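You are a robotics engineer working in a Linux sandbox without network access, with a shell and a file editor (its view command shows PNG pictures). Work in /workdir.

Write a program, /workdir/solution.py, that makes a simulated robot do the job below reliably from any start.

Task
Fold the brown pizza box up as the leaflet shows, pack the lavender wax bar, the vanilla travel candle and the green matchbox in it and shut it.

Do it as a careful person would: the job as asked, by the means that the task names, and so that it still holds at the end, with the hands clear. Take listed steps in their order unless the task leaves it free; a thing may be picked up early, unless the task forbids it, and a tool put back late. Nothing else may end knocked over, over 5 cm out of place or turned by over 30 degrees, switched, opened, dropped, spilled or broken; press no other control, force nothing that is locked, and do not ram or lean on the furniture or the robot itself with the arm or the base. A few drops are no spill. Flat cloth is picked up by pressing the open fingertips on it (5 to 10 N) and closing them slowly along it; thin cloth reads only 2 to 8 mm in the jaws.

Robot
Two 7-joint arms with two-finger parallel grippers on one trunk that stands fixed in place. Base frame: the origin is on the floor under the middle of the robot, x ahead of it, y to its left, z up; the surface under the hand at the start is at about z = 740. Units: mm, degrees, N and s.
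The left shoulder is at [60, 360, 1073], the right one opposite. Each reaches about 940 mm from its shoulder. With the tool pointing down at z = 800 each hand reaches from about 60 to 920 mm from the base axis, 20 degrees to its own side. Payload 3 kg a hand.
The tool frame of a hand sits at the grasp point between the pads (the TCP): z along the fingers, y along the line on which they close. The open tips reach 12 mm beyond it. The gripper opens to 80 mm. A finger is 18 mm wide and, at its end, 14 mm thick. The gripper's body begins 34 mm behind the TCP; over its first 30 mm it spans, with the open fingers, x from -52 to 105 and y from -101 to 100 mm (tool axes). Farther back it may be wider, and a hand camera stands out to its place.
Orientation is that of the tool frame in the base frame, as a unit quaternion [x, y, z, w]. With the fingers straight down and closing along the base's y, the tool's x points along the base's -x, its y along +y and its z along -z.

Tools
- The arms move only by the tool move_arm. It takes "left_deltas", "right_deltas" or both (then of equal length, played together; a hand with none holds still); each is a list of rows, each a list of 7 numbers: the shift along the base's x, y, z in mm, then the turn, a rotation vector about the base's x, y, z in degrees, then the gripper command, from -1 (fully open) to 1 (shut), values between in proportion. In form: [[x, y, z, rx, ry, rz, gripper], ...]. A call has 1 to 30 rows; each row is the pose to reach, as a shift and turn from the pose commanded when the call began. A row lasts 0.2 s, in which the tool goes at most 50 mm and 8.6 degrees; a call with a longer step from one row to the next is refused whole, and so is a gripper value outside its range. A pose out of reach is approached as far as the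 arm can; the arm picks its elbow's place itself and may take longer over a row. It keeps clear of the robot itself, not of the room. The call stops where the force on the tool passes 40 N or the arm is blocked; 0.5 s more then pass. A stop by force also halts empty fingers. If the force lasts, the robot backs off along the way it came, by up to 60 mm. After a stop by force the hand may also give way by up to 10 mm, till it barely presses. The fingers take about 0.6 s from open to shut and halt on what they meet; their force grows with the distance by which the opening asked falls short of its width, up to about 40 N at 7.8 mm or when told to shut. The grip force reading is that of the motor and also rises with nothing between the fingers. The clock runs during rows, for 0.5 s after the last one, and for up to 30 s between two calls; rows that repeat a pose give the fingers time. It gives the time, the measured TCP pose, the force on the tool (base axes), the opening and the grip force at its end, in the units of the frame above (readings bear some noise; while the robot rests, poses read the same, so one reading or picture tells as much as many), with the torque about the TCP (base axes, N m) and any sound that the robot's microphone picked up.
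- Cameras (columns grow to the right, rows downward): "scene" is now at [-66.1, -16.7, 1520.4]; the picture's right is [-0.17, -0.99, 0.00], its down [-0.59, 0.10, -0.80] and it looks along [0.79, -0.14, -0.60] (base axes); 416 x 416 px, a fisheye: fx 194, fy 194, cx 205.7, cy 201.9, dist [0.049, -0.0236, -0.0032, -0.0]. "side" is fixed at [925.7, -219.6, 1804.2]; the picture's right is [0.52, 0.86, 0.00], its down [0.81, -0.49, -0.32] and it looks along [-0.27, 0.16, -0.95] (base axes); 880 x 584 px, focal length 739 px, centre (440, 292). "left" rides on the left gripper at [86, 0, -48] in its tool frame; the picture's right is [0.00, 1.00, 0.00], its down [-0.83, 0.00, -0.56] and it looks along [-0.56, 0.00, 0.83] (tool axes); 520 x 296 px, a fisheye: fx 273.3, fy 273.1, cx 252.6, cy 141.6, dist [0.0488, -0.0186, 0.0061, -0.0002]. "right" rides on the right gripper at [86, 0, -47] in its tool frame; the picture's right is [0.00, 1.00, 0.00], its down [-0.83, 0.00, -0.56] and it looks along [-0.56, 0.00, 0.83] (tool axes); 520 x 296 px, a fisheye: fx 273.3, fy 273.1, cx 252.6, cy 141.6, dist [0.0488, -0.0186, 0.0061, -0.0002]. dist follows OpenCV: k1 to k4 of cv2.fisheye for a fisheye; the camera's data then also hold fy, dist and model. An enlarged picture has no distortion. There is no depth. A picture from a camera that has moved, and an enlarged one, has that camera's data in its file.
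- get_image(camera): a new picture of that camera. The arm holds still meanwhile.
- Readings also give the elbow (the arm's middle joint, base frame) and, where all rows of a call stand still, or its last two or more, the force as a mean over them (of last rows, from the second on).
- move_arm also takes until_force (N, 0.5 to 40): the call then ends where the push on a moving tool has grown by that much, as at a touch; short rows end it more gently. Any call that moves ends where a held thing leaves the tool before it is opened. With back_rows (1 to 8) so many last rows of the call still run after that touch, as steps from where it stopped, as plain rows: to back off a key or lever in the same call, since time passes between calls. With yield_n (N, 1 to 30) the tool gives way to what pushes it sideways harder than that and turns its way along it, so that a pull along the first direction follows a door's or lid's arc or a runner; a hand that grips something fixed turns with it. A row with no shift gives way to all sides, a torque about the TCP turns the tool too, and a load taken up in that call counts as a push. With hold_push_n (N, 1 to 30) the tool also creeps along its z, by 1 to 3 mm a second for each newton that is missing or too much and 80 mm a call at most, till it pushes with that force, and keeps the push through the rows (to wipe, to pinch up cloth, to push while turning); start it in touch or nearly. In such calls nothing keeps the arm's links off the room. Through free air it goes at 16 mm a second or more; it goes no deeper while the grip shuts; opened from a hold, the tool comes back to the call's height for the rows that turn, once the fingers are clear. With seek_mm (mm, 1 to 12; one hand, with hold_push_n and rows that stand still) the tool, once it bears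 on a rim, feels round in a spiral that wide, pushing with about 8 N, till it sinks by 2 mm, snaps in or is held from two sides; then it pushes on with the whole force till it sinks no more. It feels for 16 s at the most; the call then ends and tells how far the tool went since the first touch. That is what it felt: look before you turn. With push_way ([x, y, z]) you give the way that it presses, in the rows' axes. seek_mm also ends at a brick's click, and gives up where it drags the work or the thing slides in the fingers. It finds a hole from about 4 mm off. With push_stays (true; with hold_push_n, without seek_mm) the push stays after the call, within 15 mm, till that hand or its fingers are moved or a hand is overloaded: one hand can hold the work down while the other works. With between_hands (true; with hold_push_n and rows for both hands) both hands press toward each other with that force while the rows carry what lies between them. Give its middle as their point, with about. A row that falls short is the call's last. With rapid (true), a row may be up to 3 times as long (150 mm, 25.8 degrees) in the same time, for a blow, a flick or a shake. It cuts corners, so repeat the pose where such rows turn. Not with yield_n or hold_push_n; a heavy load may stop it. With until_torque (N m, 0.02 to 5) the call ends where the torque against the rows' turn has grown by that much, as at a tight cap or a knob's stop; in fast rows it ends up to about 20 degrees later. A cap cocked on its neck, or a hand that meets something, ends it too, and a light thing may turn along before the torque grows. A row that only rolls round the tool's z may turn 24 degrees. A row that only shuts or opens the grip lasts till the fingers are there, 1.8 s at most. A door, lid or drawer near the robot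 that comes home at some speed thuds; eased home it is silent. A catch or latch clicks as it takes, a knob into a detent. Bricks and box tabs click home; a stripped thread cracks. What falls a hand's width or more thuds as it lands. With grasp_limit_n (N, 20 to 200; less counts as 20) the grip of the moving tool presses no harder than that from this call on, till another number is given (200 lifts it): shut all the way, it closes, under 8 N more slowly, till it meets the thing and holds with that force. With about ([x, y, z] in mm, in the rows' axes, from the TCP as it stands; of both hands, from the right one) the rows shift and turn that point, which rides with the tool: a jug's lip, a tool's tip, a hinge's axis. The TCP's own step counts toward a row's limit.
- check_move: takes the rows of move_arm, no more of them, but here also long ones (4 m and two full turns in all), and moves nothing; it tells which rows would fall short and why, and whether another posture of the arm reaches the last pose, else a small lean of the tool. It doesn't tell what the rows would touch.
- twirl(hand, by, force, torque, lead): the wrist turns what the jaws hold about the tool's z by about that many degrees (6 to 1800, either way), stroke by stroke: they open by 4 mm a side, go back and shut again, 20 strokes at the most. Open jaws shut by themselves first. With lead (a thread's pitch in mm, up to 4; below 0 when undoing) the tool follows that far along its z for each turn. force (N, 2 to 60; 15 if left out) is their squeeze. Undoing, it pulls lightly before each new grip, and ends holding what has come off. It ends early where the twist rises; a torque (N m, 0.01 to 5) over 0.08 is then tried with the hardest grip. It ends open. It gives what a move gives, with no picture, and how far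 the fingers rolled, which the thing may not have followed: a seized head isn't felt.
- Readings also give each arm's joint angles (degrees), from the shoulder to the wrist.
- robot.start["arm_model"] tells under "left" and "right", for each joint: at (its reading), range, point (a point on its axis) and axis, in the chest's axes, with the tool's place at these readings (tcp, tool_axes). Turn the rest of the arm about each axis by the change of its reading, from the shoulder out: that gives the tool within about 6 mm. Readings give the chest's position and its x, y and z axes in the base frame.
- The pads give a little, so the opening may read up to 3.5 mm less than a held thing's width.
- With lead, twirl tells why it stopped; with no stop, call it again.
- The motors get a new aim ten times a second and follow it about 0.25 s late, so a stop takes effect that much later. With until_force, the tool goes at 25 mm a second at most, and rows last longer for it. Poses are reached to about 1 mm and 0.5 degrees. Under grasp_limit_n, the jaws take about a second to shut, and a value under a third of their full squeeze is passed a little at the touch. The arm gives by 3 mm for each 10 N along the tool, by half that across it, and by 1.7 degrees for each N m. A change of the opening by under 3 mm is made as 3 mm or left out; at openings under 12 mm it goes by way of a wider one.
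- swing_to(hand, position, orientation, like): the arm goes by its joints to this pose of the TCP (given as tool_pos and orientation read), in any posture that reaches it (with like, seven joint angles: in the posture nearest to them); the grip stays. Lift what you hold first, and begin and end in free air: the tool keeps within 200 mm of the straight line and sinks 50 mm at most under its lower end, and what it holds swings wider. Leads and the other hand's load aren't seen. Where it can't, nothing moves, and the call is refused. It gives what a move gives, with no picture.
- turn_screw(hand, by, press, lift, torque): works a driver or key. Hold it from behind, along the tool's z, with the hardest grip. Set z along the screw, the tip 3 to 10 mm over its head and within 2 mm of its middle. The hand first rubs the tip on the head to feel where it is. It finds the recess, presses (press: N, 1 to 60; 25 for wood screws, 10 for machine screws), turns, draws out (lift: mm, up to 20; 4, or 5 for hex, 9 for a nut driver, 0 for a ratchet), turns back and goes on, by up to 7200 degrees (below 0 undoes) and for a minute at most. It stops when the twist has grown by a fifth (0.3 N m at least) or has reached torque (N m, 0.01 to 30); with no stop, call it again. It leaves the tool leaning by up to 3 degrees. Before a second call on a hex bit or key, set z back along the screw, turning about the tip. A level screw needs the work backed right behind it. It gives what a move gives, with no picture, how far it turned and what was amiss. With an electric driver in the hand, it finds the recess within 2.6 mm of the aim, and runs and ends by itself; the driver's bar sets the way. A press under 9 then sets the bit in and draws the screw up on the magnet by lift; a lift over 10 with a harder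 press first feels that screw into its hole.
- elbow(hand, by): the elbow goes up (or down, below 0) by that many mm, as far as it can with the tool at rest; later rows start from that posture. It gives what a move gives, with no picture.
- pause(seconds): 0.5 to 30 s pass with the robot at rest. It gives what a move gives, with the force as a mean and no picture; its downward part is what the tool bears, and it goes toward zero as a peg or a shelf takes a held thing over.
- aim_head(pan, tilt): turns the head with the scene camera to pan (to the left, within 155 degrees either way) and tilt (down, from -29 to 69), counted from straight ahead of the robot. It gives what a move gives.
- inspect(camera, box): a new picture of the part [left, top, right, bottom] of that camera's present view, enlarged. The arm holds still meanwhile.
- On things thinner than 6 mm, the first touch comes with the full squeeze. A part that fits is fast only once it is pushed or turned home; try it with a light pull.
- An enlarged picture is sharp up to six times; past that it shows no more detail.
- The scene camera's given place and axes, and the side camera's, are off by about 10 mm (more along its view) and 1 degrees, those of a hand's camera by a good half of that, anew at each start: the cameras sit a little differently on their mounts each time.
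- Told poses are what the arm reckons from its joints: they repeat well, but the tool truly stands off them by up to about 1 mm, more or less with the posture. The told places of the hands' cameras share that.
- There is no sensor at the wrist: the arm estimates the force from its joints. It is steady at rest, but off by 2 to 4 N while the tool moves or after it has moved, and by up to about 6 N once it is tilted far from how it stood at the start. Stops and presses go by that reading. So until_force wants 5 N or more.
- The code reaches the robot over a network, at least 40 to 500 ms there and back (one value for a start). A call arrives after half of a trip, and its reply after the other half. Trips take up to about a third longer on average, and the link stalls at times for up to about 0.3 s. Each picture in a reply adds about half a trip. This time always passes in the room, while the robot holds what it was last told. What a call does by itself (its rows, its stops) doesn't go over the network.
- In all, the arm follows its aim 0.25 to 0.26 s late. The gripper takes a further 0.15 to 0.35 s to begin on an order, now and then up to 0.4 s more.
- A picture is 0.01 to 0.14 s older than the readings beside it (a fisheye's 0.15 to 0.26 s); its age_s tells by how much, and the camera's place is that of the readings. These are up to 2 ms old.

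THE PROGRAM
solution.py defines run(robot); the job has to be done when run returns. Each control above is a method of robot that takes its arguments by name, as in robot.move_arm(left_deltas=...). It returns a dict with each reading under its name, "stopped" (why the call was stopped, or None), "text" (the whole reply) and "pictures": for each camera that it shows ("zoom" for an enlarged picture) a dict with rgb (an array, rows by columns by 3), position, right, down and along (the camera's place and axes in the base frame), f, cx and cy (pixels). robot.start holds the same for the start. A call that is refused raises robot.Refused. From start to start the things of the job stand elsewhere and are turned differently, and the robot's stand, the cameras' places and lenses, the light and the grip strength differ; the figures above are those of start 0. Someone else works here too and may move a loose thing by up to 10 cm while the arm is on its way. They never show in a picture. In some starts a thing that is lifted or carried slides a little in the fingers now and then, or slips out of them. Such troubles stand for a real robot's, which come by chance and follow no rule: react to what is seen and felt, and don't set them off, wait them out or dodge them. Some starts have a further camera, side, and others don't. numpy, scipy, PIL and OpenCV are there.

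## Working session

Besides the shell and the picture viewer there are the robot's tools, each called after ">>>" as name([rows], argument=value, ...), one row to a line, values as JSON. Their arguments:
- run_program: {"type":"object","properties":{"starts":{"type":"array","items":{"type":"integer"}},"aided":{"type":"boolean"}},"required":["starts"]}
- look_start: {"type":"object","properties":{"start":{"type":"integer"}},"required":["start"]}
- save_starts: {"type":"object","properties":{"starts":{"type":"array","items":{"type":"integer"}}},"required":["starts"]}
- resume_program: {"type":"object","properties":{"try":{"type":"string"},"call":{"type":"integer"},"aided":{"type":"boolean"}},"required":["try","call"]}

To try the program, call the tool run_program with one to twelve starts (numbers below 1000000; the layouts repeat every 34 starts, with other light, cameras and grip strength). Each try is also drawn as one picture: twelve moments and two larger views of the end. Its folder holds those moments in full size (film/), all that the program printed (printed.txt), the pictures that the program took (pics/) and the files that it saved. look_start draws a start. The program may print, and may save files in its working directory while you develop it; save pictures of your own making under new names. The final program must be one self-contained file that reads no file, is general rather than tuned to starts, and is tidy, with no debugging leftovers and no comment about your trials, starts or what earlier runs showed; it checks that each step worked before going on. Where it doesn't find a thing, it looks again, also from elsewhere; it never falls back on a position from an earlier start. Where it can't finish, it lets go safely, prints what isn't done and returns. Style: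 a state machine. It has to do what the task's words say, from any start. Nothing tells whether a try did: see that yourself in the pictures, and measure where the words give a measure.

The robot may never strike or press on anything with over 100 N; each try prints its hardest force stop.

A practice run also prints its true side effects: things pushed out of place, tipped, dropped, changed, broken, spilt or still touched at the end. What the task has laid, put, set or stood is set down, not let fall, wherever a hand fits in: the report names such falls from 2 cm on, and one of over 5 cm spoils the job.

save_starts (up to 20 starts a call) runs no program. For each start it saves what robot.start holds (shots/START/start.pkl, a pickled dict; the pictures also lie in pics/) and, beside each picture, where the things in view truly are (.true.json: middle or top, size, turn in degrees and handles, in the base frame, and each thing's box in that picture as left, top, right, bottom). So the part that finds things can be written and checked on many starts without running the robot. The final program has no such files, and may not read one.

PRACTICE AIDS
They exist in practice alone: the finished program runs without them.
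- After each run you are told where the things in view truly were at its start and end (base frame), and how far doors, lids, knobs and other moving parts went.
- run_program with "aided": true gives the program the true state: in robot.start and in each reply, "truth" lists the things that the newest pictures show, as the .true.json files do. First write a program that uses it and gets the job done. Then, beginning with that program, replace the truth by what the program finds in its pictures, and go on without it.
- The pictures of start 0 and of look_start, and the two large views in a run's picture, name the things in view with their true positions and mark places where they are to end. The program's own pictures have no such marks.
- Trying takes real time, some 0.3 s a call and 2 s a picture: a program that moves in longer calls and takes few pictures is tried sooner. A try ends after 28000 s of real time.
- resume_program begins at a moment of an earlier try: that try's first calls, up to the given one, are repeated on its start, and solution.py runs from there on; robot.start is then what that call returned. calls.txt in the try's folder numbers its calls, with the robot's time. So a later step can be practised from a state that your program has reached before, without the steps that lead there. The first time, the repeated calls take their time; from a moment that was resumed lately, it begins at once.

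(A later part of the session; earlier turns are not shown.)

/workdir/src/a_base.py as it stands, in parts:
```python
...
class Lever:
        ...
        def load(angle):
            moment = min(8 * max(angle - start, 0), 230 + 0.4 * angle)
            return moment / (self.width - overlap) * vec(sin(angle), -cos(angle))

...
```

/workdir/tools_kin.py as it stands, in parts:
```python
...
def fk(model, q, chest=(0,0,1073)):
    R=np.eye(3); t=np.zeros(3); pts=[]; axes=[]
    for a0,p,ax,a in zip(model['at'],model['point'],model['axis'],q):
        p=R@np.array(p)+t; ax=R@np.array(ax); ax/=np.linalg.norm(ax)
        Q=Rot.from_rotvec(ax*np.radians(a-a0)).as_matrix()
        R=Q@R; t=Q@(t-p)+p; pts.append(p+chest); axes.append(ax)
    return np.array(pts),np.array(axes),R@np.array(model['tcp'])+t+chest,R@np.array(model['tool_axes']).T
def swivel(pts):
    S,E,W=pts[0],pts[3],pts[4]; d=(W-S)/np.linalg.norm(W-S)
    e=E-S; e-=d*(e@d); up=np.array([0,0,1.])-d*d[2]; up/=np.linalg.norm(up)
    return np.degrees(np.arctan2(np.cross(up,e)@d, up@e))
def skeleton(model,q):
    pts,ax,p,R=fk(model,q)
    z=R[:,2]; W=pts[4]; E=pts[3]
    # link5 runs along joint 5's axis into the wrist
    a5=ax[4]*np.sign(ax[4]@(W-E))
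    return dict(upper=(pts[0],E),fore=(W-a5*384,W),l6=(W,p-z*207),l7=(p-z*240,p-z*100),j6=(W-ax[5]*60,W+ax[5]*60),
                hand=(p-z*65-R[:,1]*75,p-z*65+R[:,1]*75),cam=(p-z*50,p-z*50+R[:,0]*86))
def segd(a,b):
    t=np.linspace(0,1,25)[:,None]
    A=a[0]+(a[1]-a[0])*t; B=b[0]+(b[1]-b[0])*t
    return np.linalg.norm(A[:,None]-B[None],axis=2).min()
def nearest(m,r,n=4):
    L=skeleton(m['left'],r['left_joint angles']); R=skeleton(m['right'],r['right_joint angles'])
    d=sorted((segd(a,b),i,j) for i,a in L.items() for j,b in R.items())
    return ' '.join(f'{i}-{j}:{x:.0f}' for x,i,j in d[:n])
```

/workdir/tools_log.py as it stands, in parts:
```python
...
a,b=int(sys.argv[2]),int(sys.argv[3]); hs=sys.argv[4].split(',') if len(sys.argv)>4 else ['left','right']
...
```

>>> run_program(starts=[1,4,25,30], aided=true)

```text
start 1: the program ran to its end; ended at 508 s after 326 calls; force stops 3, the hardest at 46 N; side effects: none; picture: runs/061_start1/film.png
truly, at the start (base frame, mm): brown pizza box middle [711.0, -51.0, 741.0], turned -14.0 degrees; lavender wax bar middle [745.0, -297.0, 749.0], turned -176.0 degrees; brown pizza box inside top [712.0, -49.0, 743.0], turned -14.0 degrees; vanilla travel candle middle [749.0, -413.0, 751.0], turned -53.0 degrees; green matchbox middle [620.0, -385.0, 748.0], turned -12.0 degrees; brown pizza box left back ear middle [636.0, 82.0, 741.0], turned to 0.0 degrees (shut 90.0, open 0.0); brown pizza box left side middle [609.0, -25.0, 741.0], turned to 0.0 degrees (shut 90.0, open 0.0); brown pizza box left lid wing middle [672.0, 185.0, 741.0], turned to 0.0 degrees (shut 90.0, open 0.0); brown pizza box back wall middle [738.0, 56.0, 741.0], turned to -0.0 degrees (shut 90.0, open 0.0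); brown pizza box lid middle [764.0, 159.0, 741.0], turned to 0.0 degrees (shut 90.0, open 0.0); brown pizza box left front ear middle [581.0, -134.0, 741.0], turned to -0.0 degrees (shut 90.0, open 0.0); brown pizza box inner wall middle [671.0, -211.0, 741.0], turned to 0.0 degrees (shut 90.0, open 0.0); brown pizza box wall top middle [677.0, -185.0, 741.0], turned to -0.0 degrees (shut 90.0, open 0.0); brown pizza box lid flap middle [789.0, 257.0, 741.0], turned to 0.0 degrees (shut 90.0, open 0.0); brown pizza box front wall middle [684.0, -158.0, 741.0], turned to -0.0 degrees (shut 90.0, open 0.0); brown pizza box right back ear middle [840.0, 30.0, 741.0], turned to 0.0 degrees (shut 90.0, open 0.0)
truly, at the end (base frame, mm): brown pizza box middle [638.0, 155.0, 741.0], turned -2.0 degrees; lavender wax bar middle [745.0, -297.0, 749.0], turned -176.0 degrees; brown pizza box inside top [638.0, 157.0, 743.0], turned -2.0 degrees; vanilla travel candle middle [749.0, -413.0, 751.0], turned -53.0 degrees; green matchbox middle [620.0, -385.0, 748.0], turned -12.0 degrees; brown pizza box inner wall middle [635.0, 61.0, 796.0], turned to 56.9 degrees (shut 90.0, open 0.0); brown pizza box wall top middle [634.0, 39.0, 783.0], turned to 47.4 degrees (shut 90.0, open 0.0); brown pizza box front wall middle [635.0, 53.0, 760.0], turned to 51.6 degrees (shut 90.0, open 0.0); brown pizza box right front ear middle [694.0, 69.0, 771.0], turned to 87.2 degrees (shut 90.0, open 0.0); brown pizza box left front ear middle [576.0, 72.0, 772.0], turned to 87.5 degrees (shut 90.0, open 0.0); brown pizza box lid middle [644.0, 371.0, 741.0], turned to 0.0 degrees (shut 90.0, open 0.0); brown pizza box lid flap middle [647.0, 472.0, 742.0], turned to 0.3 degrees (shut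 90.0, open 0.0); brown pizza box left lid wing middle [549.0, 377.0, 742.0], turned to 0.4 degrees (shut 90.0, open 0.0); brown pizza box right lid wing middle [740.0, 371.0, 742.0], turned to 0.3 degrees (shut 90.0, open 0.0); brown pizza box left back ear middle [579.0, 241.0, 771.0], turned to 86.5 degrees (shut 90.0, open 0.0); brown pizza box right back ear middle [701.0, 238.0, 771.0], turned to 87.2 degrees (shut 90.0, open 0.0)
truly, parts that move: brown pizza box left back ear turns from 90 (shut) to 0 (open) degrees: 0 at the start, 0 to 149.1 on the way, 86.5 at the end; brown pizza box left side turns from 90 (shut) to 0 (open) degrees: 0 at the start, -0.2 to 128.4 on the way, 76.1 at the end; brown pizza box left lid wing turns from 90 (shut) to 0 (open) degrees: 0 at the start, 0 to 0.6 on the way, 0.4 at the end; brown pizza box back wall turns from 90 (shut) to 0 (open) degrees: -0 at the start, -0.3 to 0.3 on the way, -0 at the end; brown pizza box lid turns from 90 (shut) to 0 (open) degrees: 0 at the start, 0 to 0 on the way, 0 at the end; brown pizza box left front ear turns from 90 (shut) to 0 (open) degrees: -0 at the start, -0 to 150.1 on the way, 87.5 at the end; brown pizza box inner wall turns from 90 (shut) to 0 (open) degrees: 0 at the start, 0 to 101.3 on the way, 56.9 at the end; brown pizza box wall top turns from 90 (shut) to 0 (open) degrees: -0 at the start, -0.2 to 97.6 on the way, 47.4 at the end
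locking the inner wall: stopped in row 4 (right hand): the force on the tool passed its limit at 46 N
locking the inner wall: stopped in row 4 (right hand): the force on the tool passed its limit at 44 N
locking the inner wall: stopped in row 4 (right hand): the force on the tool passed its limit at 46 N
Stopped: could not lock the inner wall. Not done: locking the inner wall, bringing the lid within reach, folding the lid's wings up, folding the lid's flap up, folding the back wall up, packing the goods, shutting the lid

start 4: the program ran to its end; ended at 99 s after 86 calls; force stops 7, the hardest at 40 N; side effects: none; picture: runs/061_start4/film.png
truly, at the start (base frame, mm): brown pizza box middle [552.0, -36.0, 741.0], turned 0.0 degrees; lavender wax bar middle [632.0, -413.0, 749.0], turned 177.0 degrees; brown pizza box inside top [552.0, -34.0, 743.0], turned 0.0 degrees; vanilla travel candle middle [610.0, -325.0, 751.0], turned 37.0 degrees; green matchbox middle [513.0, -314.0, 748.0], turned -32.0 degrees; brown pizza box left back ear middle [448.0, 75.0, 741.0], turned to 0.0 degrees (shut 90.0, open 0.0); brown pizza box back wall middle [553.0, 75.0, 741.0], turned to -0.0 degrees (shut 90.0, open 0.0); brown pizza box left side middle [447.0, -35.0, 741.0], turned to -0.0 degrees (shut 90.0, open 0.0); brown pizza box left lid wing middle [458.0, 184.0, 741.0], turned to 0.0 degrees (shut 90.0, open 0.0); brown pizza box lid middle [553.0, 181.0, 741.0], turned to 0.0 degrees (shut 90.0, open 0.0); brown pizza box right back ear middle [658.0, 74.0, 741.0], turned to 0.0 degrees (shut 90.0, open 0.0); brown pizza box right side middle [658.0, -36.0, 741.0], turned to 0.0 degrees (shut 90.0, open 0.0); brown pizza box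 inner wall middle [552.0, -201.0, 741.0], turned to 0.0 degrees (shut 90.0, open 0.0); brown pizza box left front ear middle [446.0, -148.0, 741.0], turned to -0.0 degrees (shut 90.0, open 0.0); brown pizza box right lid wing middle [649.0, 183.0, 741.0], turned to 0.0 degrees (shut 90.0, open 0.0); brown pizza box front wall middle [552.0, -146.0, 741.0], turned to -0.0 degrees (shut 90.0, open 0.0)
truly, at the end (base frame, mm): brown pizza box middle [601.0, 69.0, 741.0], turned -1.0 degrees; lavender wax bar middle [632.0, -413.0, 749.0], turned 177.0 degrees; brown pizza box inside top [601.0, 71.0, 743.0], turned -1.0 degrees; vanilla travel candle middle [610.0, -325.0, 751.0], turned 37.0 degrees; green matchbox middle [513.0, -314.0, 748.0], turned -32.0 degrees; brown pizza box inner wall middle [599.0, -96.0, 742.0], turned to -0.0 degrees (shut 90.0, open 0.0); brown pizza box lid middle [604.0, 286.0, 741.0], turned to -0.0 degrees (shut 90.0, open 0.0); brown pizza box wall top middle [599.0, -69.0, 742.0], turned to -0.0 degrees (shut 90.0, open 0.0); brown pizza box lid flap middle [605.0, 386.0, 742.0], turned to 0.2 degrees (shut 90.0, open 0.0); brown pizza box front wall middle [600.0, -41.0, 742.0], turned to 0.0 degrees (shut 90.0, open 0.0); brown pizza box left lid wing middle [508.0, 290.0, 742.0], turned to 0.3 degrees (shut 90.0, open 0.0); brown pizza box right lid wing middle [699.0, 288.0, 742.0], turned to 0.2 degrees (shut 90.0, open 0.0); brown pizza box right front ear middle [705.0, -44.0, 742.0], turned to 0.0 degrees (shut 90.0, open 0.0); brown pizza box left front ear middle [494.0, -42.0, 742.0], turned to 0.0 degrees (shut 90.0, open 0.0); brown pizza box back wall middle [602.0, 180.0, 741.0], turned to 0.0 degrees (shut 90.0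, open 0.0); brown pizza box left back ear middle [497.0, 181.0, 742.0], turned to 0.1 degrees (shut 90.0, open 0.0)
truly, parts that move: brown pizza box left back ear turns from 90 (shut) to 0 (open) degrees: 0 at the start, 0 to 0.1 on the way, 0.1 at the end; brown pizza box back wall turns from 90 (shut) to 0 (open) degrees: -0 at the start, -0 to 0.1 on the way, 0 at the end; brown pizza box left side turns from 90 (shut) to 0 (open) degrees: -0 at the start, -0 to 0.3 on the way, 0.3 at the end; brown pizza box left lid wing turns from 90 (shut) to 0 (open) degrees: 0 at the start, 0 to 0.3 on the way, 0.3 at the end; brown pizza box lid turns from 90 (shut) to 0 (open) degrees: 0 at the start, -0.1 to 0 on the way, -0 at the end; brown pizza box right back ear turns from 90 (shut) to 0 (open) degrees: 0 at the start, 0 to 0 on the way, 0 at the end; brown pizza box right side turns from 90 (shut) to 0 (open) degrees: 0 at the start, 0 to 0.2 on the way, 0.2 at the end; brown pizza box inner wall turns from 90 (shut) to 0 (open) degrees: 0 at the start, 0 to 0 on the way, -0 at the end
bringing the flat box to the table's edge: stopped in row 3 (right hand): the force on the tool passed its limit at 40 N
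bringing the flat box to the table's edge: stopped in row 6 (right hand): the force on the tool passed its limit at 40 N
bringing the flat box to the table's edge: stopped in row 3 (right hand): the force on the tool passed its limit at 40 N
bringing the flat box to the table's edge: stopped in row 6 (right hand): the force on the tool passed its limit at 40 N
bringing the flat box to the table's edge: stopped in row 3 (right hand): the force on the tool passed its limit at 40 N
bringing the flat box to the table's edge: stopped in row 5 (right hand): the force on the tool passed its limit at 40 N
bringing the flat box to the table's edge: stopped in row 3 (right hand): the force on the tool passed its limit at 40 N
Stopped: could not drag the flat box into place. Not done: bringing the flat box to the table's edge, lining the cameras up, raising the sides, standing the sides up, folding the ears in, raising the front wall, locking the inner wall, bringing the lid within reach, folding the lid's wings up, folding the lid's flap up, folding the back wall up, packing the goods, shutting the lid

start 25: the program ran to its end; ended at 574 s after 375 calls; force stops 3, the hardest at 46 N; side effects: none; picture: runs/061_start25/film.png
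truly, at the start (base frame, mm): brown pizza box middle [654.0, 154.0, 741.0], turned 23.0 degrees; lavender wax bar middle [731.0, -216.0, 749.0], turned -122.0 degrees; brown pizza box inside top [653.0, 156.0, 743.0], turned 23.0 degrees; vanilla travel candle middle [613.0, -290.0, 751.0], turned 22.0 degrees; green matchbox middle [834.0, -236.0, 748.0], turned -102.0 degrees; brown pizza box left side middle [556.0, 113.0, 741.0], turned to 0.0 degrees (shut 90.0, open 0.0); brown pizza box left back ear middle [513.0, 214.0, 741.0], turned to 0.0 degrees (shut 90.0, open 0.0); brown pizza box back wall middle [610.0, 256.0, 741.0], turned to -0.0 degrees (shut 90.0, open 0.0); brown pizza box left front ear middle [601.0, 9.0, 741.0], turned to -0.0 degrees (shut 90.0, open 0.0); brown pizza box front wall middle [697.0, 52.0, 741.0], turned to -0.0 degrees (shut 90.0, open 0.0); brown pizza box wall top middle [708.0, 27.0, 741.0], turned to -0.0 degrees (shut 90.0, open 0.0); brown pizza box left lid wing middle [480.0, 319.0, 741.0], turned to 0.0 degrees (shut 90.0, open 0.0); brown pizza box right side middle [751.0, 196.0, 741.0], turned to -0.0 degrees (shut 90.0, open 0.0); brown pizza box inner wall middle [718.0, 2.0, 741.0], turned to 0.0 degrees (shut 90.0, open 0.0); brown pizza box lid middle [569.0, 353.0, 741.0], turned to -0.0 degrees (shut 90.0, open 0.0); brown pizza box right back ear middle [707.0, 297.0, 741.0], turned to 0.0 degrees (shut 90.0, open 0.0)
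truly, at the end (base frame, mm): brown pizza box middle [593.0, 147.0, 741.0], turned 3.0 degrees; lavender wax bar middle [731.0, -216.0, 749.0], turned -122.0 degrees; brown pizza box inside top [592.0, 148.0, 743.0], turned 3.0 degrees; vanilla travel candle middle [613.0, -290.0, 751.0], turned 22.0 degrees; green matchbox middle [834.0, -236.0, 748.0], turned -102.0 degrees; brown pizza box inner wall middle [597.0, 52.0, 796.0], turned to 56.1 degrees (shut 90.0, open 0.0); brown pizza box wall top middle [598.0, 31.0, 782.0], turned to 46.2 degrees (shut 90.0, open 0.0); brown pizza box left front ear middle [538.0, 60.0, 772.0], turned to 87.0 degrees (shut 90.0, open 0.0); brown pizza box front wall middle [597.0, 45.0, 760.0], turned to 51.2 degrees (shut 90.0, open 0.0); brown pizza box right front ear middle [655.0, 64.0, 772.0], turned to 86.0 degrees (shut 90.0, open 0.0); brown pizza box lid middle [583.0, 363.0, 741.0], turned to 0.0 degrees (shut 90.0, open 0.0); brown pizza box lid flap middle [578.0, 464.0, 742.0], turned to 0.1 degrees (shut 90.0, open 0.0); brown pizza box right lid wing middle [678.0, 370.0, 742.0], turned to 0.3 degrees (shut 90.0, open 0.0); brown pizza box left lid wing middle [487.0, 362.0, 742.0], turned to 0.1 degrees (shut 90.0, open 0.0); brown pizza box right back ear middle [649.0, 234.0, 771.0], turned to 87.4 degrees (shut 90.0, open 0.0); brown pizza box left back ear middle [528.0, 230.0, 771.0], turned to 84.1 degrees (shut 90.0, open 0.0)
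truly, parts that move: brown pizza box left side turns from 90 (shut) to 0 (open) degrees: 0 at the start, -0.1 to 128.5 on the way, 76.2 at the end; brown pizza box left back ear turns from 90 (shut) to 0 (open) degrees: 0 at the start, 0 to 144.3 on the way, 84.1 at the end; brown pizza box back wall turns from 90 (shut) to 0 (open) degrees: -0 at the start, -0.4 to 1 on the way, 0 at the end; brown pizza box left front ear turns from 90 (shut) to 0 (open) degrees: -0 at the start, -0 to 152.7 on the way, 87 at the end; brown pizza box front wall turns from 90 (shut) to 0 (open) degrees: -0 at the start, -0.1 to 90.4 on the way, 51.2 at the end; brown pizza box wall top turns from 90 (shut) to 0 (open) degrees: -0 at the start, -0.3 to 97.4 on the way, 46.2 at the end; brown pizza box left lid wing turns from 90 (shut) to 0 (open) degrees: 0 at the start, 0 to 0.1 on the way, 0.1 at the end; brown pizza box right side turns from 90 (shut) to 0 (open) degrees: -0 at the start, -0 to 129.6 on the way, 76.8 at the end
locking the inner wall: stopped in row 3 (right hand): the force on the tool passed its limit at 40 N
clearing the hands: stopped in row 1 (left hand): the arm was blocked (forearm on the other arm)
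locking the inner wall: stopped in row 3 (right hand): the force on the tool passed its limit at 45 N
locking the inner wall: stopped in row 3 (right hand): the force on the tool passed its limit at 46 N
Stopped: could not lock the inner wall. Not done: locking the inner wall, bringing the lid within reach, folding the lid's wings up, folding the lid's flap up, folding the back wall up, packing the goods, shutting the lid

start 30: the program ran to its end; ended at 1031 s after 663 calls; force stops 4, the hardest at 41 N; side effects: none; picture: runs/061_start30/film.png
truly, at the start (base frame, mm): brown pizza box middle [600.0, -139.0, 741.0], turned -16.0 degrees; lavender wax bar middle [596.0, -389.0, 749.0], turned -49.0 degrees; brown pizza box inside top [601.0, -137.0, 743.0], turned -16.0 degrees; vanilla travel candle middle [565.0, -515.0, 751.0], turned -38.0 degrees; green matchbox middle [688.0, -485.0, 748.0], turned -166.0 degrees; brown pizza box left back ear middle [528.0, -4.0, 741.0], turned to 0.0 degrees (shut 90.0, open 0.0); brown pizza box left side middle [498.0, -110.0, 741.0], turned to 0.0 degrees (shut 90.0, open 0.0); brown pizza box back wall middle [630.0, -32.0, 741.0], turned to -0.0 degrees (shut 90.0, open 0.0); brown pizza box left lid wing middle [567.0, 98.0, 741.0], turned to 0.0 degrees (shut 90.0, open 0.0); brown pizza box lid middle [659.0, 69.0, 741.0], turned to 0.0 degrees (shut 90.0, open 0.0); brown pizza box left front ear middle [468.0, -219.0, 741.0], turned to -0.0 degrees (shut 90.0, open 0.0); brown pizza box right back ear middle [731.0, -61.0, 741.0], turned to 0.0 degrees (shut 90.0, open 0.0); brown pizza box front wall middle [570.0, -246.0, 741.0], turned to -0.0 degrees (shut 90.0, open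 0.0); brown pizza box right side middle [702.0, -168.0, 741.0], turned to 0.0 degrees (shut 90.0, open 0.0); brown pizza box right lid wing middle [752.0, 46.0, 741.0], turned to 0.0 degrees (shut 90.0, open 0.0); brown pizza box wall top middle [563.0, -272.0, 741.0], turned to -0.0 degrees (shut 90.0, open 0.0)
truly, at the end (base frame, mm): brown pizza box middle [517.0, -4.0, 742.0], turned -3.0 degrees; lavender wax bar middle [596.0, -389.0, 749.0], turned -49.0 degrees; brown pizza box inside top [517.0, -2.0, 743.0], turned -3.0 degrees; vanilla travel candle middle [565.0, -515.0, 751.0], turned -38.0 degrees; green matchbox middle [688.0, -485.0, 748.0], turned -166.0 degrees; brown pizza box wall top middle [512.0, -87.0, 790.0], turned to 88.2 degrees (shut 90.0, open 0.0); brown pizza box left lid wing middle [454.0, 219.0, 760.0], turned to 95.1 degrees (shut 90.0, open 0.0); brown pizza box front wall middle [512.0, -91.0, 766.0], turned to 89.4 degrees (shut 90.0, open 0.0); brown pizza box inner wall middle [512.0, -83.0, 766.0], turned to 91.0 degrees (shut 90.0, open 0.0); brown pizza box right lid wing middle [604.0, 211.0, 760.0], turned to 95.6 degrees (shut 90.0, open 0.0); brown pizza box right front ear middle [565.0, -90.0, 766.0], turned to 89.6 degrees (shut 90.0, open 0.0); brown pizza box lid flap middle [534.0, 311.0, 749.0], turned to 23.4 degrees (shut 90.0, open 0.0); brown pizza box lid middle [529.0, 212.0, 741.0], turned to 0.0 degrees (shut 90.0, open 0.0); brown pizza box left front ear middle [460.0, -84.0, 766.0], turned to 89.6 degrees (shut 90.0, open 0.0); brown pizza box left back ear middle [467.0, 83.0, 766.0], turned to 87.4 degrees (shut 90.0, open 0.0); brown pizza box right back ear middle [576.0, 78.0, 766.0], turned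 to 86.3 degrees (shut 90.0, open 0.0)
truly, parts that move: brown pizza box left back ear turns from 90 (shut) to 0 (open) degrees: 0 at the start, 0 to 150.6 on the way, 87.4 at the end; brown pizza box left side turns from 90 (shut) to 0 (open) degrees: 0 at the start, 0 to 128.6 on the way, 89.2 at the end; brown pizza box back wall turns from 90 (shut) to 0 (open) degrees: -0 at the start, -0.2 to 0.2 on the way, -0 at the end; brown pizza box left lid wing turns from 90 (shut) to 0 (open) degrees: 0 at the start, 0 to 161 on the way, 95.1 at the end; brown pizza box lid turns from 90 (shut) to 0 (open) degrees: 0 at the start, -0.1 to 0.2 on the way, 0 at the end; brown pizza box left front ear turns from 90 (shut) to 0 (open) degrees: -0 at the start, -0 to 146.6 on the way, 89.6 at the end; brown pizza box right back ear turns from 90 (shut) to 0 (open) degrees: 0 at the start, 0 to 149.3 on the way, 86.3 at the end; brown pizza box front wall turns from 90 (shut) to 0 (open) degrees: -0 at the start, -0.2 to 90.6 on the way, 89.4 at the end
bringing the flat box to the table's edge: stopped in row 11 (right hand): the force on the tool passed its limit at 40 N
bringing the flat box to the table's edge: stopped in row 16 (right hand): the force on the tool passed its limit at 40 N
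bringing the flat box to the table's edge: stopped in row 13 (right hand): the force on the tool passed its limit at 40 N
locking the inner wall: stopped in row 6 (right hand): the force on the tool passed its limit at 41 N
folding the lid's wings up: stopped in row 4 (right hand): the arm was blocked (forearm on the other arm)
Stopped: could not fold the flap up. Not done: folding the lid's flap up, folding the back wall up, packing the goods, shutting the lid
```

```bash
cd /workdir && for s in 1 4 25 30; do tail -1 runs/061_start$s/trace.txt; done; sed -i 's/f.runs\/{int(sys.argv\[1\]):03d}_\*.)/f"runs\/{int(sys.argv[1].split(\x27:\x27)[0]):03d}_start{sys.argv[1].split(\x27:\x27)[1] if \x27:\x27 in sys.argv[1] else \x27*\x27}")/' tools_log.py; cut -c1-130 runs/061_start30/trace.txt | tail -32; cut -c1-130 runs/061_start1/trace.txt | tail -11;  cut -c1-130 runs/061_start25/trace.txt | tail -11
```

```text
calls 326 seconds 500
calls 86 seconds 99
calls 375 seconds 550
calls 663 seconds 929
42 PLACE seen 552.0 93.0 -3.0 | 0 0 0 0 0 0 0 0 -0 0 0 0 -0 0
52 PLACE seen 535.0 134.0 0.0 | 0 0 0 0 0 0 0 0 -0 0 0 0 -0 0
60 CALIBRATE seen 535.0 134.0 0.0 | 0 0 0 0 0 0 0 0 -0 0 0 0 -0 0
86 RAISE_SIDES seen 532.0 133.0 -1.0 | 27 0 0 0 0 0 0 0 -0 0 0 0 0 -0
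125 RAISE_SIDES seen 530.0 131.0 -1.0 | 27 29 0 0 0 0 0 -0 -0 0 0 0 -0 0
152 BEND_SIDES seen 527.0 131.0 -1.0 | 27 76 0 0 0 0 0 -0 0 0 0 0 -0 -0
179 BEND_SIDES seen 526.0 130.0 -2.0 | 76 76 0 0 0 0 0 -0 0 0 0 0 -0 0
195 EARS seen 528.0 129.0 -2.0 | 76 76 88 0 0 0 0 -0 0 0 0 0 -0 0
211 EARS seen 529.0 129.0 -2.0 | 76 76 88 87 0 0 0 -0 0 0 0 0 -0 0
227 EARS seen 530.0 129.0 -2.0 | 76 76 88 87 86 0 0 -0 0 0 0 0 0 -0
243 EARS seen 531.0 129.0 -2.0 | 76 76 88 87 86 88 0 -0 0 0 0 0 -0 0
267 RAISE_FRONT seen 535.0 131.0 -3.0 | 76 76 88 87 86 88 10 1 1 0 0 0 -0 0
  STOP 275 [('lock_front', 703), ('insist', 683)] stopped in row 6 (right hand): the force on the tool passed its limit at 41 N (t
283 LOCK_FRONT seen 539.0 172.0 -3.0 | 76 76 88 87 86 88 51 46 11 0 0 0 -0 0
  STOP 291 [('lock_front', 703), ('insist', 683)] stopped in row 2 (right hand): the held thing left the tool; the commanded pose 
  heard 300 click, click
314 LOCK_FRONT seen 539.0 171.0 -3.0 | 90 89 88 87 90 90 89 88 91 0 0 0 -0 0
325 SHIFT seen 547.0 15.0 0.0 | 90 89 88 87 90 90 89 88 91 0 0 0 -0 0
351 WINGS seen 543.0 15.0 1.0 | 90 89 88 86 90 90 89 88 91 26 0 0 -0 0
  STOP 365 [('wings', 746), ('bend', 407), ('stroke', 344)] stopped in row 4 (right hand): the arm was blocked (forearm on the oth
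372 WINGS seen 546.0 10.0 -6.0 | 90 89 88 86 90 90 89 88 91 52 0 0 0 -0
399 WINGS seen 542.0 9.0 -6.0 | 90 89 88 86 90 90 89 88 91 95 0 0 -0 0
440 WINGS seen 541.0 8.0 -5.0 | 90 89 88 86 90 90 89 88 91 95 28 0 -0 -0
468 WINGS seen 540.0 6.0 -5.0 | 90 89 88 86 90 90 89 88 91 95 96 0 -0 0
506 FLAP seen 537.0 4.0 -5.0 | 90 89 88 86 90 90 89 88 91 95 96 30 -0 0
531 FLAP seen 533.0 3.0 -4.0 | 90 89 88 86 90 90 89 88 91 95 96 23 -0 -0
557 FLAP seen 531.0 2.0 -4.0 | 90 89 88 86 90 90 89 88 91 95 96 20 -0 0
583 FLAP seen 527.0 1.0 -4.0 | 89 89 87 86 90 90 89 88 91 95 96 18 -0 0
609 FLAP seen 524.0 -1.0 -4.0 | 89 89 87 86 90 90 89 88 91 95 96 17 -0 0
637 FLAP seen 520.0 -3.0 -3.0 | 89 89 87 86 90 90 89 88 91 95 96 31 -0 0
662 FLAP seen 517.0 -4.0 -3.0 | 89 89 87 86 90 90 89 88 91 95 96 23 -0 0
calls 663 seconds 929
207 EARS seen 630.0 132.0 -2.0 | 76 77 87 88 88 0 0 -0 0 0 0 0 -0 0
223 EARS seen 630.0 132.0 -2.0 | 76 77 87 88 88 87 0 -0 0 0 0 0 0 -0
247 RAISE_FRONT seen 634.0 135.0 -2.0 | 76 77 87 88 88 87 10 2 1 0 0 0 -0 0
280 LOCK_FRONT seen 634.0 135.0 -2.0 | 78 78 87 88 88 86 51 52 56 0 0 0 -0 0
  STOP 287 [('lock_front', 703), ('insist', 683)] stopped in row 4 (right hand): the force on the tool passed its limit at 46 N (t
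295 LOCK_FRONT seen 635.0 142.0 -2.0 | 76 77 87 87 87 85 52 50 55 0 0 0 -0 0
  STOP 302 [('lock_front', 703), ('insist', 683)] stopped in row 4 (right hand): the force on the tool passed its limit at 44 N (t
310 LOCK_FRONT seen 637.0 148.0 -2.0 | 76 77 86 87 87 87 52 49 56 0 0 0 -0 0
  STOP 317 [('lock_front', 703), ('insist', 683)] stopped in row 4 (right hand): the force on the tool passed its limit at 46 N (t
325 LOCK_FRONT seen 638.0 155.0 -2.0 | 76 77 86 87 88 87 52 47 57 0 0 0 -0 0
calls 326 seconds 500
270 EARS seen 581.0 133.0 1.0 | 76 77 84 88 89 86 0 -0 0 0 0 0 -0 0
294 RAISE_FRONT seen 586.0 135.0 1.0 | 76 77 84 88 89 86 10 1 1 0 0 0 -0 0
327 LOCK_FRONT seen 587.0 135.0 1.0 | 76 78 84 88 89 86 51 52 55 0 0 0 -0 0
  STOP 334 [('lock_front', 703), ('insist', 683)] stopped in row 3 (right hand): the force on the tool passed its limit at 40 N (t
  STOP 336 [('clear_hands', 488)] stopped in row 1 (left hand): the arm was blocked (forearm on the other arm); the commanded pose
344 LOCK_FRONT seen 590.0 136.0 2.0 | 77 78 84 88 89 87 51 53 55 0 0 0 -0 0
  STOP 351 [('lock_front', 703), ('insist', 683)] stopped in row 3 (right hand): the force on the tool passed its limit at 45 N (t
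359 LOCK_FRONT seen 591.0 140.0 2.0 | 76 77 84 88 87 86 51 50 56 0 0 0 -0 0
  STOP 366 [('lock_front', 703), ('insist', 683)] stopped in row 3 (right hand): the force on the tool passed its limit at 46 N (t
374 LOCK_FRONT seen 593.0 147.0 3.0 | 76 77 84 87 87 86 51 46 56 0 0 0 0 0
calls 375 seconds 550
```

```bash
cd /workdir && python3 tools_log.py 61:4 12 40 'left,right,box' | grep -v "clear_ha\|raise_el"; python3 tools_log.py 61:1 249 274 'right,box,front wall,wall top,inner wall,far side,near front ear,far front ear';  python3 tools_log.py 61:30 270 277 'right,box,front wall,wall top,inner wall,far side,near front ear,far front ear'; python3 tools_log.py 61:30 286 307 'right,box,front wall,wall top,inner wall,far side,near front ear,far front ear'
```

```text
12 place:577 l -0.3,201.1,4.7 F 1,1,6 w0 r -0.4,-51.2,5.7 F -3,-3,8 w0 |0,0,1 y0 t0  
13 place:580 l 5.2,212.2,4.8 F 1,0,0 w0 r 5.5,-40.9,6.0 F -1,-2,1 w4 |6,10,1 y0 t0 stopped in r 
22 place:576 l 6.5,210.6,8.3 F 0,2,0 w0 r 5.8,-41.1,9.1 F -1,-2,1 w0 |6,10,1 y0 t0  
23 place:577 l 6.2,210.5,4.6 F -2,3,7 w0 r 6.0,-41.2,5.7 F -3,-4,8 w0 |6,10,1 y0 t0  
24 place:580 l 17.9,242.1,4.9 F 1,2,0 w0 r 17.6,-10.5,6.0 F -1,-2,0 w2 |18,38,1 y0 t0 stopped in r 
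33 place:576 l 18.9,238.3,8.1 F -0,1,-1 w0 r 18.7,-13.5,9.3 F -2,0,1 w0 |19,38,1 y0 t0  
34 place:577 l 19.0,238.0,4.6 F -4,2,8 w0 r 19.1,-13.7,5.9 F -4,-1,6 w0 |19,38,1 y0 t0  
35 place:580 l 21.4,243.4,4.7 F 0,1,1 w0 r 22.3,-8.8,5.9 F -2,-1,1 w0 |22,44,2 y0 t0 stopped in r 
249 pinch_si:510 r 2.8,-192.9,268.3 F 0,1,-2 w80 |0,0,2 y-2 t0 |10 |2 |1? |77 |88 |87  
250 lock_fro:690 r 0.2,-232.6,7.9 F 0,1,-1 w50 |0,0,2 y-2 t0 |10 |2 |1 |77 |88 |87  
251 lock_fro:692 r 0.9,-102.3,84.9 F -1,-2,0 w50 |1,2,1 y-1 t0 |90 |25 |10 |76 |90 |94  
252 insist:683 r 0.8,-74.9,53.7 F 0,2,2 w50 |2,2,1 y-1 t0 |91 |76 |13 |87 |96 |106  
253 insist:683 r 0.6,-73.0,45.8 F 1,-0,3 w45 |1,2,1 y-1 t0 |91 |90 |12 |92 |90 |104  
254 insist:683 r 0.6,-71.2,44.0 F -3,-3,13 w40 |1,1,1 y-1 t0 |90 |90 |16 |92 |90 |103  
255 insist:683 r -0.0,-71.5,23.6 F -1,3,2 w35 |-0,1,1 y-1 t0 |90 |96 |40 |90 |90 |91  
256 insist:683 r 0.4,-73.8,22.2 F -1,1,2 w28 |-0,1,1 y-2 t0 |90 |98 |48 |90 |90 |90  
257 insist:683 r 0.4,-76.5,21.5 F 1,3,5 w21 |-0,1,1 y-1 t0 |90 |97 |60 |90 |90 |90  
258 insist:683 r 0.8,-78.2,21.6 F -3,5,11 w20 |1,1,1 y-1 t0 |89 |95 |64 |90 |90 |90  
259 insist:683 r 0.8,-78.2,21.6 F -3,4,10 w20 |1,1,1 y-1 t0 |89 |95 |65 |90 |90 |90  
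260 insist:683 r 0.2,-77.9,22.9 F -1,3,-2 w25 |0,0,1 y-2 t0 |88 |88 |65 |89 |90 |90  
261 insist:683 r 0.4,-79.7,15.1 F -0,5,5 w25 |0,-1,1 y-2 t0 |89 |93 |68 |89 |90 |90  
262 insist:683 r 0.1,-80.2,15.1 F -4,3,5 w20 |0,-2,1 y-2 t0 |89 |86 |77 |89 |90 |90  
263 insist:683 r 0.4,-80.1,15.0 F -6,-1,16 w20 |0,-1,1 y-2 t0 |89 |86 |78 |89 |90 |90  
264 insist:683 r 1.2,-79.7,14.9 F -10,-2,25 w20 |0,-1,1 y-2 t0 |89 |84 |80 |89 |90 |90  
265 insist:683 r 2.5,-79.6,11.4 F -3,-1,23 w19 |0,-1,1 y-2 t0 |89 |81 |86 |89 |90 |90  
266 insist:683 r 2.6,-79.4,10.4 F -6,-4,27 w18 |0,-1,1 y-2 t0 |90 |77 |90 |88 |90 |91  
267 insist:683 r 3.3,-80.4,11.2 F -1,-2,-4 w14 |-0,1,2 y-2 t0 |89 |72 |101 |88 |90 |90  
268 insist:683 r 3.1,-80.4,7.5 F -1,-1,18 w15 |-0,1,2 y-2 t0 |89 |72 |101 |88 |90 |90  
269 insist:683 r -0.3,-82.3,11.9 F -0,2,-6 w15 |0,-1,2 y-2 t0 |89 |72 |101 |88 |90 |90  
270 insist:683 r -0.2,-82.0,11.9 F -0,2,-5 w61 |-1,-0,2 y-2 t0 |86 |68 |73 |88 |89 |89  
271 lock_fro:717 r 0.4,-83.3,91.3 F -0,1,-3 w60 |0,0,2 y-2 t0 |51 |52 |56 |79 |88 |86  
272 release_:515 r -0.1,-82.2,92.2 F -0,0,-3 w60 |0,0,2 y-2 t0 |51 |52 |56 |78 |88 |86  
273 release_:516 r 0.0,-82.2,92.1 F -1,0,-3 w60 |0,0,2 y-2 t0 |51 |52 |56 |78 |88 |86  
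270 lock_fro:690 r 0.4,-232.3,7.5 F -3,-3,0 w50 |0,0,2 y-3 t0 |10 |1 |1 |76 |85 |87  
271 lock_fro:692 r 0.6,-101.7,84.5 F -1,-2,3 w50 |-0,1,1 y-2 t0 |79 |43 |13 |76 |89 |87  
272 insist:683 r 0.5,-74.8,53.1 F -1,1,3 w50 |1,1,1 y-2 t0 |90 |76 |13 |87 |90 |109  
273 insist:683 r 0.4,-72.1,46.1 F -3,-3,10 w44 |1,1,1 y-2 t0 |91 |87 |12 |92 |90 |109  
274 insist:683 r 0.7,-70.9,44.6 F -9,-8,26 w41 |1,0,1 y-2 t0 |90 |86 |17 |92 |90 |108  
275 insist:683 r 1.6,-68.3,43.9 F -3,-2,3 w35 |1,1,2 y-2 t0 |90 |83 |23 |92 |91 |105 stopped in r 
276 clear_ha:486 r 1.6,-68.1,44.9 F -1,-2,2 w80 |1,16,1 y-2 t0 |90 |80 |20 |89 |91 |102  
286 lock_fro:697 r -0.3,-91.2,76.5 F -1,-2,-0 w50 |0,0,2 y-3 t0 |84 |54 |12 |76 |89 |95  
287 insist:683 r -0.3,-75.5,51.1 F -2,2,4 w50 |0,0,1 y-3 t0 |88 |76 |20 |87 |90 |106  
288 insist:683 r -0.0,-73.5,44.2 F -3,-3,8 w45 |0,0,1 y-3 t0 |88 |85 |22 |92 |90 |104  
289 insist:683 r 0.3,-71.3,41.6 F -4,-6,21 w40 |0,0,1 y-3 t0 |88 |82 |30 |92 |90 |102  
290 insist:683 r -0.4,-72.6,20.0 F -1,2,2 w35 |0,-1,1 y-3 t0 |88 |96 |47 |90 |90 |90  
291 insist:683 r -0.4,-74.6,19.0 F -3,2,0 w28 |0,-1,1 y-3 t0 |90 |97 |52 |90 |90 |90 stopped in r 
292 insist:683 r -0.3,-74.8,19.2 F -4,3,1 w28 |0,-1,2 y-3 t0 |90 |97 |52 |90 |90 |90  
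293 insist:683 r 0.2,-77.3,19.2 F -1,2,5 w21 |0,-1,1 y-3 t0 |89 |96 |62 |90 |90 |90  
294 insist:683 r 0.7,-78.7,19.9 F -4,4,10 w18 |0,-1,1 y-3 t0 |89 |88 |75 |89 |90 |90  
295 insist:683 r 0.7,-78.8,19.9 F -5,4,10 w18 |0,-1,1 y-3 t0 |89 |88 |75 |89 |90 |90  
296 insist:683 r 1.0,-78.3,20.8 F -3,2,1 w24 |0,-1,1 y-3 t0 |88 |77 |80 |88 |90 |89  
297 insist:683 r 0.3,-81.6,12.7 F -2,2,2 w25 |0,-1,1 y-3 t0 |89 |83 |83 |89 |90 |90  
298 insist:683 r 0.3,-81.8,12.5 F -1,-5,6 w15 |0,-2,2 y-3 t0 |90 |73 |98 |88 |90 |90  
299 insist:683 r 0.6,-82.6,12.6 F -7,-6,18 w10 |0,-1,1 y-3 t0 |90 |69 |108 |88 |90 |91  
300 insist:683 r 1.4,-83.1,9.4 F -6,-7,19 w9 |0,-1,2 y-3 t0 |90 |80 |100 |89 |90 |90  click, click
301 insist:683 r 1.4,-83.6,9.4 F -1,-0,-0 w12 |0,-1,2 y-3 t0 |90 |80 |98 |89 |90 |90  
302 insist:683 r 1.6,-81.6,4.8 F -4,-4,20 w12 |0,-1,1 y-3 t0 |90 |88 |91 |89 |90 |90  
303 insist:683 r -0.0,-82.8,11.7 F -2,1,-1 w16 |0,-1,2 y-3 t0 |89 |88 |91 |89 |90 |90  
304 insist:683 r -0.0,-82.8,11.6 F -2,1,-2 w24 |0,-1,2 y-3 t0 |89 |88 |91 |89 |90 |90  
305 lock_fro:717 r -0.3,-83.3,91.8 F 0,-1,-2 w24 |0,-1,2 y-3 t0 |89 |88 |91 |89 |90 |90  
306 release_:515 r -0.2,-82.7,92.0 F -0,-0,-2 w24 |0,-1,2 y-3 t0 |89 |88 |91 |89 |90 |90  
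```

```bash
cd /workdir && cat tools_kin.py; cat > /tmp/d.py <<'E'
import pickle,glob,numpy as np,sys
sys.path.insert(0,'/workdir')
np.set_printoptions(precision=0,suppress=True,linewidth=200)
from scipy.spatial.transform import Rotation as Rot
def joints(model,q):
    J=model['joints'] if 'joints' in model else model
    P=np.array([j['point'] for j in J],float); A=np.array([j['axis'] for j in J],float)
    for i,j in enumerate(J):
        R=Rot.from_rotvec(A[i]*np.radians(q[i]-j['at'])).as_matrix()
        P[i+1:]=(P[i+1:]-P[i])@R.T+P[i]; A[i+1:]=A[i+1:]@R.T
    return P+[0,0,1073],A
for run,s,n in (('060',28,63),('060',28,85),('061',30,365),('061',25,336)):
    M=pickle.load(open(f'/workdir/shots/{s}/start.pkl','rb'))['arm_model']
    L=pickle.load(open(f'/workdir/runs/{run}_start{s}/log.pkl','rb')); e=[e for e in L if e['n']==n][0]
    print(run,s,n,e.get('stopped'))
    for h in ('left','right'):
        P,A=joints(M[h],e[h+'_joint angles']); print(h,np.array(e[h+'_joint angles']),'tcp',np.array(e[h+'_tool_pos']),'j4',P[3],'j5',P[4],'j6',P[5],'ax6',(A[5]*10),'j7',P[6])
E
python3 /tmp/d.py
```

```text
import numpy as np, pickle
from scipy.spatial.transform import Rotation as Rot
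def fk(model, q, chest=(0,0,1073)):
    R=np.eye(3); t=np.zeros(3); pts=[]; axes=[]
    for a0,p,ax,a in zip(model['at'],model['point'],model['axis'],q):
        p=R@np.array(p)+t; ax=R@np.array(ax); ax/=np.linalg.norm(ax)
        Q=Rot.from_rotvec(ax*np.radians(a-a0)).as_matrix()
        R=Q@R; t=Q@(t-p)+p; pts.append(p+chest); axes.append(ax)
    return np.array(pts),np.array(axes),R@np.array(model['tcp'])+t+chest,R@np.array(model['tool_axes']).T
def swivel(pts):
    S,E,W=pts[0],pts[3],pts[4]; d=(W-S)/np.linalg.norm(W-S)
    e=E-S; e-=d*(e@d); up=np.array([0,0,1.])-d*d[2]; up/=np.linalg.norm(up)
    return np.degrees(np.arctan2(np.cross(up,e)@d, up@e))
def skeleton(model,q):
    pts,ax,p,R=fk(model,q)
    z=R[:,2]; W=pts[4]; E=pts[3]
    # link5 runs along joint 5's axis into the wrist
    a5=ax[4]*np.sign(ax[4]@(W-E))
    return dict(upper=(pts[0],E),fore=(W-a5*384,W),l6=(W,p-z*207),l7=(p-z*240,p-z*100),j6=(W-ax[5]*60,W+ax[5]*60),
                hand=(p-z*65-R[:,1]*75,p-z*65+R[:,1]*75),cam=(p-z*50,p-z*50+R[:,0]*86))
def segd(a,b):
    t=np.linspace(0,1,25)[:,None]
    A=a[0]+(a[1]-a[0])*t; B=b[0]+(b[1]-b[0])*t
    return np.linalg.norm(A[:,None]-B[None],axis=2).min()
def nearest(m,r,n=4):
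    L=skeleton(m['left'],r['left_joint angles']); R=skeleton(m['right'],r['right_joint angles'])
    d=sorted((segd(a,b),i,j) for i,a in L.items() for j,b in R.items())
    return ' '.join(f'{i}-{j}:{x:.0f}' for x,i,j in d[:n])
060 28 63 stopped in row 2 (left hand): the arm was blocked (forearm on the other arm); the commanded pose is now the measured oneTraceback (most recent call last):
  File "/tmp/d.py", line 17, in <module>
    P,A=joints(M[h],e[h+'_joint angles']); print(h,np.array(e[h+'_joint angles']),'tcp',np.array(e[h+'_tool_pos']),'j4',P[3],'j5',P[4],'j6',P[5],'ax6',(A[5]*10),'j7',P[6])
        ~~~~~~^^^^^^^^^^^^^^^^^^^^^^^^^^^
  File "/tmp/d.py", line 7, in joints
    P=np.array([j['point'] for j in J],float); A=np.array([j['axis'] for j in J],float)
                ~^^^^^^^^^
TypeError: string indices must be integers, not 'str'
```

```bash
cd /workdir && cat > /tmp/d.py <<'E'
import pickle,glob,numpy as np,sys
sys.path.insert(0,'/workdir')
from tools_kin import *
np.set_printoptions(precision=0,suppress=True,linewidth=200)
for run,s,n in (('060',28,63),('061',30,365),('061',25,336)):
    M=pickle.load(open(f'/workdir/shots/{s}/start.pkl','rb'))['arm_model']
    L=pickle.load(open(f'/workdir/runs/{run}_start{s}/log.pkl','rb')); e=[e for e in L if e['n']==n][0]
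    print(run,s,n,nearest(M,e))
    for h in ('left','right'):
        P,A,t,R=fk(M[h],e[h+'_joint angles']); print('  ',h,'tcp',t,'j4',P[3],'j5',P[4],'j7',P[6],'sw',round(swivel(P)))
for s in (1,25,30):
    M=pickle.load(open(f'/workdir/shots/{s}/start.pkl','rb'))['arm_model']
    L=pickle.load(open(f'/workdir/runs/061_start{s}/log.pkl','rb')); best={}
    for e in L:
        if 'left_joint angles' not in e: continue
        a=skeleton(M['left'],e['left_joint angles']); b=skeleton(M['right'],e['right_joint angles'])
        d=min((segd(a[i],b[j]),i,j) for i in ('fore','l6','l7','j6') for j in ('fore','l6','l7','j6'))
        k=e['state']
        if k not in best or d[0]<best[k][0]: best[k]=(round(d[0]),d[1],d[2],e['n'],round(min(x['right_elbow'][1] for x in L if x['state']==k and 'right_elbow' in x)))
    print(s,best)
E
python3 /tmp/d.py; python3 tools_log.py 61:30 360 367 left,right,box; python3 tools_log.py 61:25 332 338 left,right,right_elbow,left_elbow
```

```text
060 28 63 hand-hand:98 hand-cam:116 cam-hand:118 l7-hand:129
   left tcp [401. 162. 746.] j4 [ 279.  335. 1314.] j5 [316. 189. 952.] j7 [400. 187. 842.] sw -19
   right tcp [545. 100. 757.] j4 [ 301. -208. 1232.] j5 [471.  -3. 943.] j7 [545.  73. 853.] sw 11
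061 30 365 cam-hand:107 hand-hand:113 hand-cam:115 hand-l7:118
   left tcp [457. 263. 783.] j4 [ 236.  379. 1347.] j5 [374. 288. 990.] j7 [457. 289. 880.] sw -11
   right tcp [541. 184. 757.] j4 [ 296. -167. 1191.] j5 [480.  77. 945.] j7 [540. 163. 855.] sw 12
061 25 336 hand-hand:90 cam-hand:122 l7-hand:130 j6-j6:136
   left tcp [505. 195. 776.] j4 [ 275.  372. 1319.] j5 [427. 239. 982.] j7 [504. 236. 867.] sw -15
   right tcp [590.  62. 800.] j4 [ 273. -181. 1244.] j5 [ 521.   11. 1007.] j7 [590.  64. 900.] sw -2
1 {'SURVEY': (364, 'j6', 'j6', 7, -335), 'PLACE': (265, 'j6', 'j6', 13, -332), 'CALIBRATE': (370, 'j6', 'j6', 38, -297), 'RAISE_SIDES': (133, 'j6', 'l7', 75, -292), 'BEND_SIDES': (178, 'j6', 'j6', 147, -315), 'EARS': (144, 'j6', 'j6', 197, -306), 'RAISE_FRONT': (227, 'j6', 'j6', 238, -281), 'LOCK_FRONT': (143, 'j6', 'j6', 287, -283)}
25 {'SURVEY': (371, 'j6', 'j6', 7, -326), 'PLACE': (246, 'j6', 'j6', 12, -304), 'CALIBRATE': (363, 'j6', 'j6', 81, -310), 'RAISE_SIDES': (138, 'j6', 'l7', 125, -291), 'BEND_SIDES': (164, 'j6', 'j6', 195, -302), 'EARS': (140, 'j6', 'j6', 244, -313), 'RAISE_FRONT': (235, 'j6', 'j6', 285, -303), 'LOCK_FRONT': (136, 'j6', 'j6', 333, -296)}
30 {'SURVEY': (370, 'j6', 'j6', 7, -357), 'PLACE': (258, 'j6', 'j6', 11, -358), 'CALIBRATE': (357, 'j6', 'j6', 53, -316), 'RAISE_SIDES': (128, 'j6', 'l7', 95, -310), 'BEND_SIDES': (156, 'j6', 'j6', 167, -315), 'EARS': (118, 'j6', 'l6', 216, -315), 'RAISE_FRONT': (225, 'j6', 'l7', 258, -314), 'LOCK_FRONT': (148, 'j6', 'j6', 275, -306), 'SHIFT': (128, 'l7', 'l7', 320, -292), 'WINGS': (114, 'j6', 'l7', 453, -334), 'FLAP': (131, 'j6', 'l7', 546, -338)}
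360 bend:403 l -133.6,246.0,11.1 F -0,-0,2 w0 r 0.8,172.2,4.9 F -1,-0,18 w0 |0,0,2 y1 t0  
361 bend:407 l -120.2,245.8,23.3 F -4,-0,0 w0 r 0.8,172.2,4.9 F 2,-1,19 w0 |0,0,2 y1 t0  
362 bend:407 l -108.9,245.7,32.2 F -9,1,6 w0 r 0.8,172.2,4.9 F 3,-3,21 w0 |0,0,2 y1 t0  
363 bend:407 l -94.5,245.7,33.1 F -3,0,4 w0 r 0.8,172.2,4.9 F 7,-4,20 w0 |0,0,2 y1 t0  
364 bend:407 l -84.8,245.7,32.7 F -3,-0,4 w0 r 0.8,172.3,4.8 F 8,-6,22 w0 |0,0,2 y1 t0  
365 bend:407 l -80.9,245.8,31.9 F -3,1,-0 w0 r 0.8,170.7,5.3 F -0,1,4 w0 |-2,-2,2 y0 t0 stopped in r 
366 clear_ha:488 l -80.5,263.3,217.6 F 0,-0,1 w0 r 0.9,156.8,218.1 F -3,-0,-1 w0 |3,-6,1 y-6 t0  
332 insist:683 l -82.2,56.1,25.7 F 1,2,3 w3 r -0.5,-72.7,48.5 F -1,-2,12 w47 e 273,-183,1246 e 274,371,1319  
333 insist:683 l -82.3,56.1,25.8 F 2,-0,0 w3 r -0.3,-71.6,48.5 F -9,-6,31 w43 e 272,-181,1245 e 274,371,1319  
334 insist:683 l -81.3,56.5,25.8 F 1,3,1 w3 r 1.1,-73.1,48.9 F 2,-2,0 w40 e 273,-181,1245 e 274,372,1319 stopped in r 
335 clear_ha:486 l -81.3,56.0,25.4 F -0,2,0 w48 r 0.9,-73.1,47.9 F 1,0,-1 w80 e 273,-181,1244 e 275,372,1319  
336 clear_ha:488 l -81.4,56.0,25.4 F 0,0,-1 w48 r 0.9,-73.0,48.0 F 0,1,-1 w80 e 273,-181,1244 e 275,372,1319 stopped in r 
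337 clear_ha:486 l -81.4,56.0,25.5 F 1,1,-1 w80 r 1.0,-73.1,47.9 F 0,1,-1 w80 e 273,-181,1244 e 274,372,1319  
```

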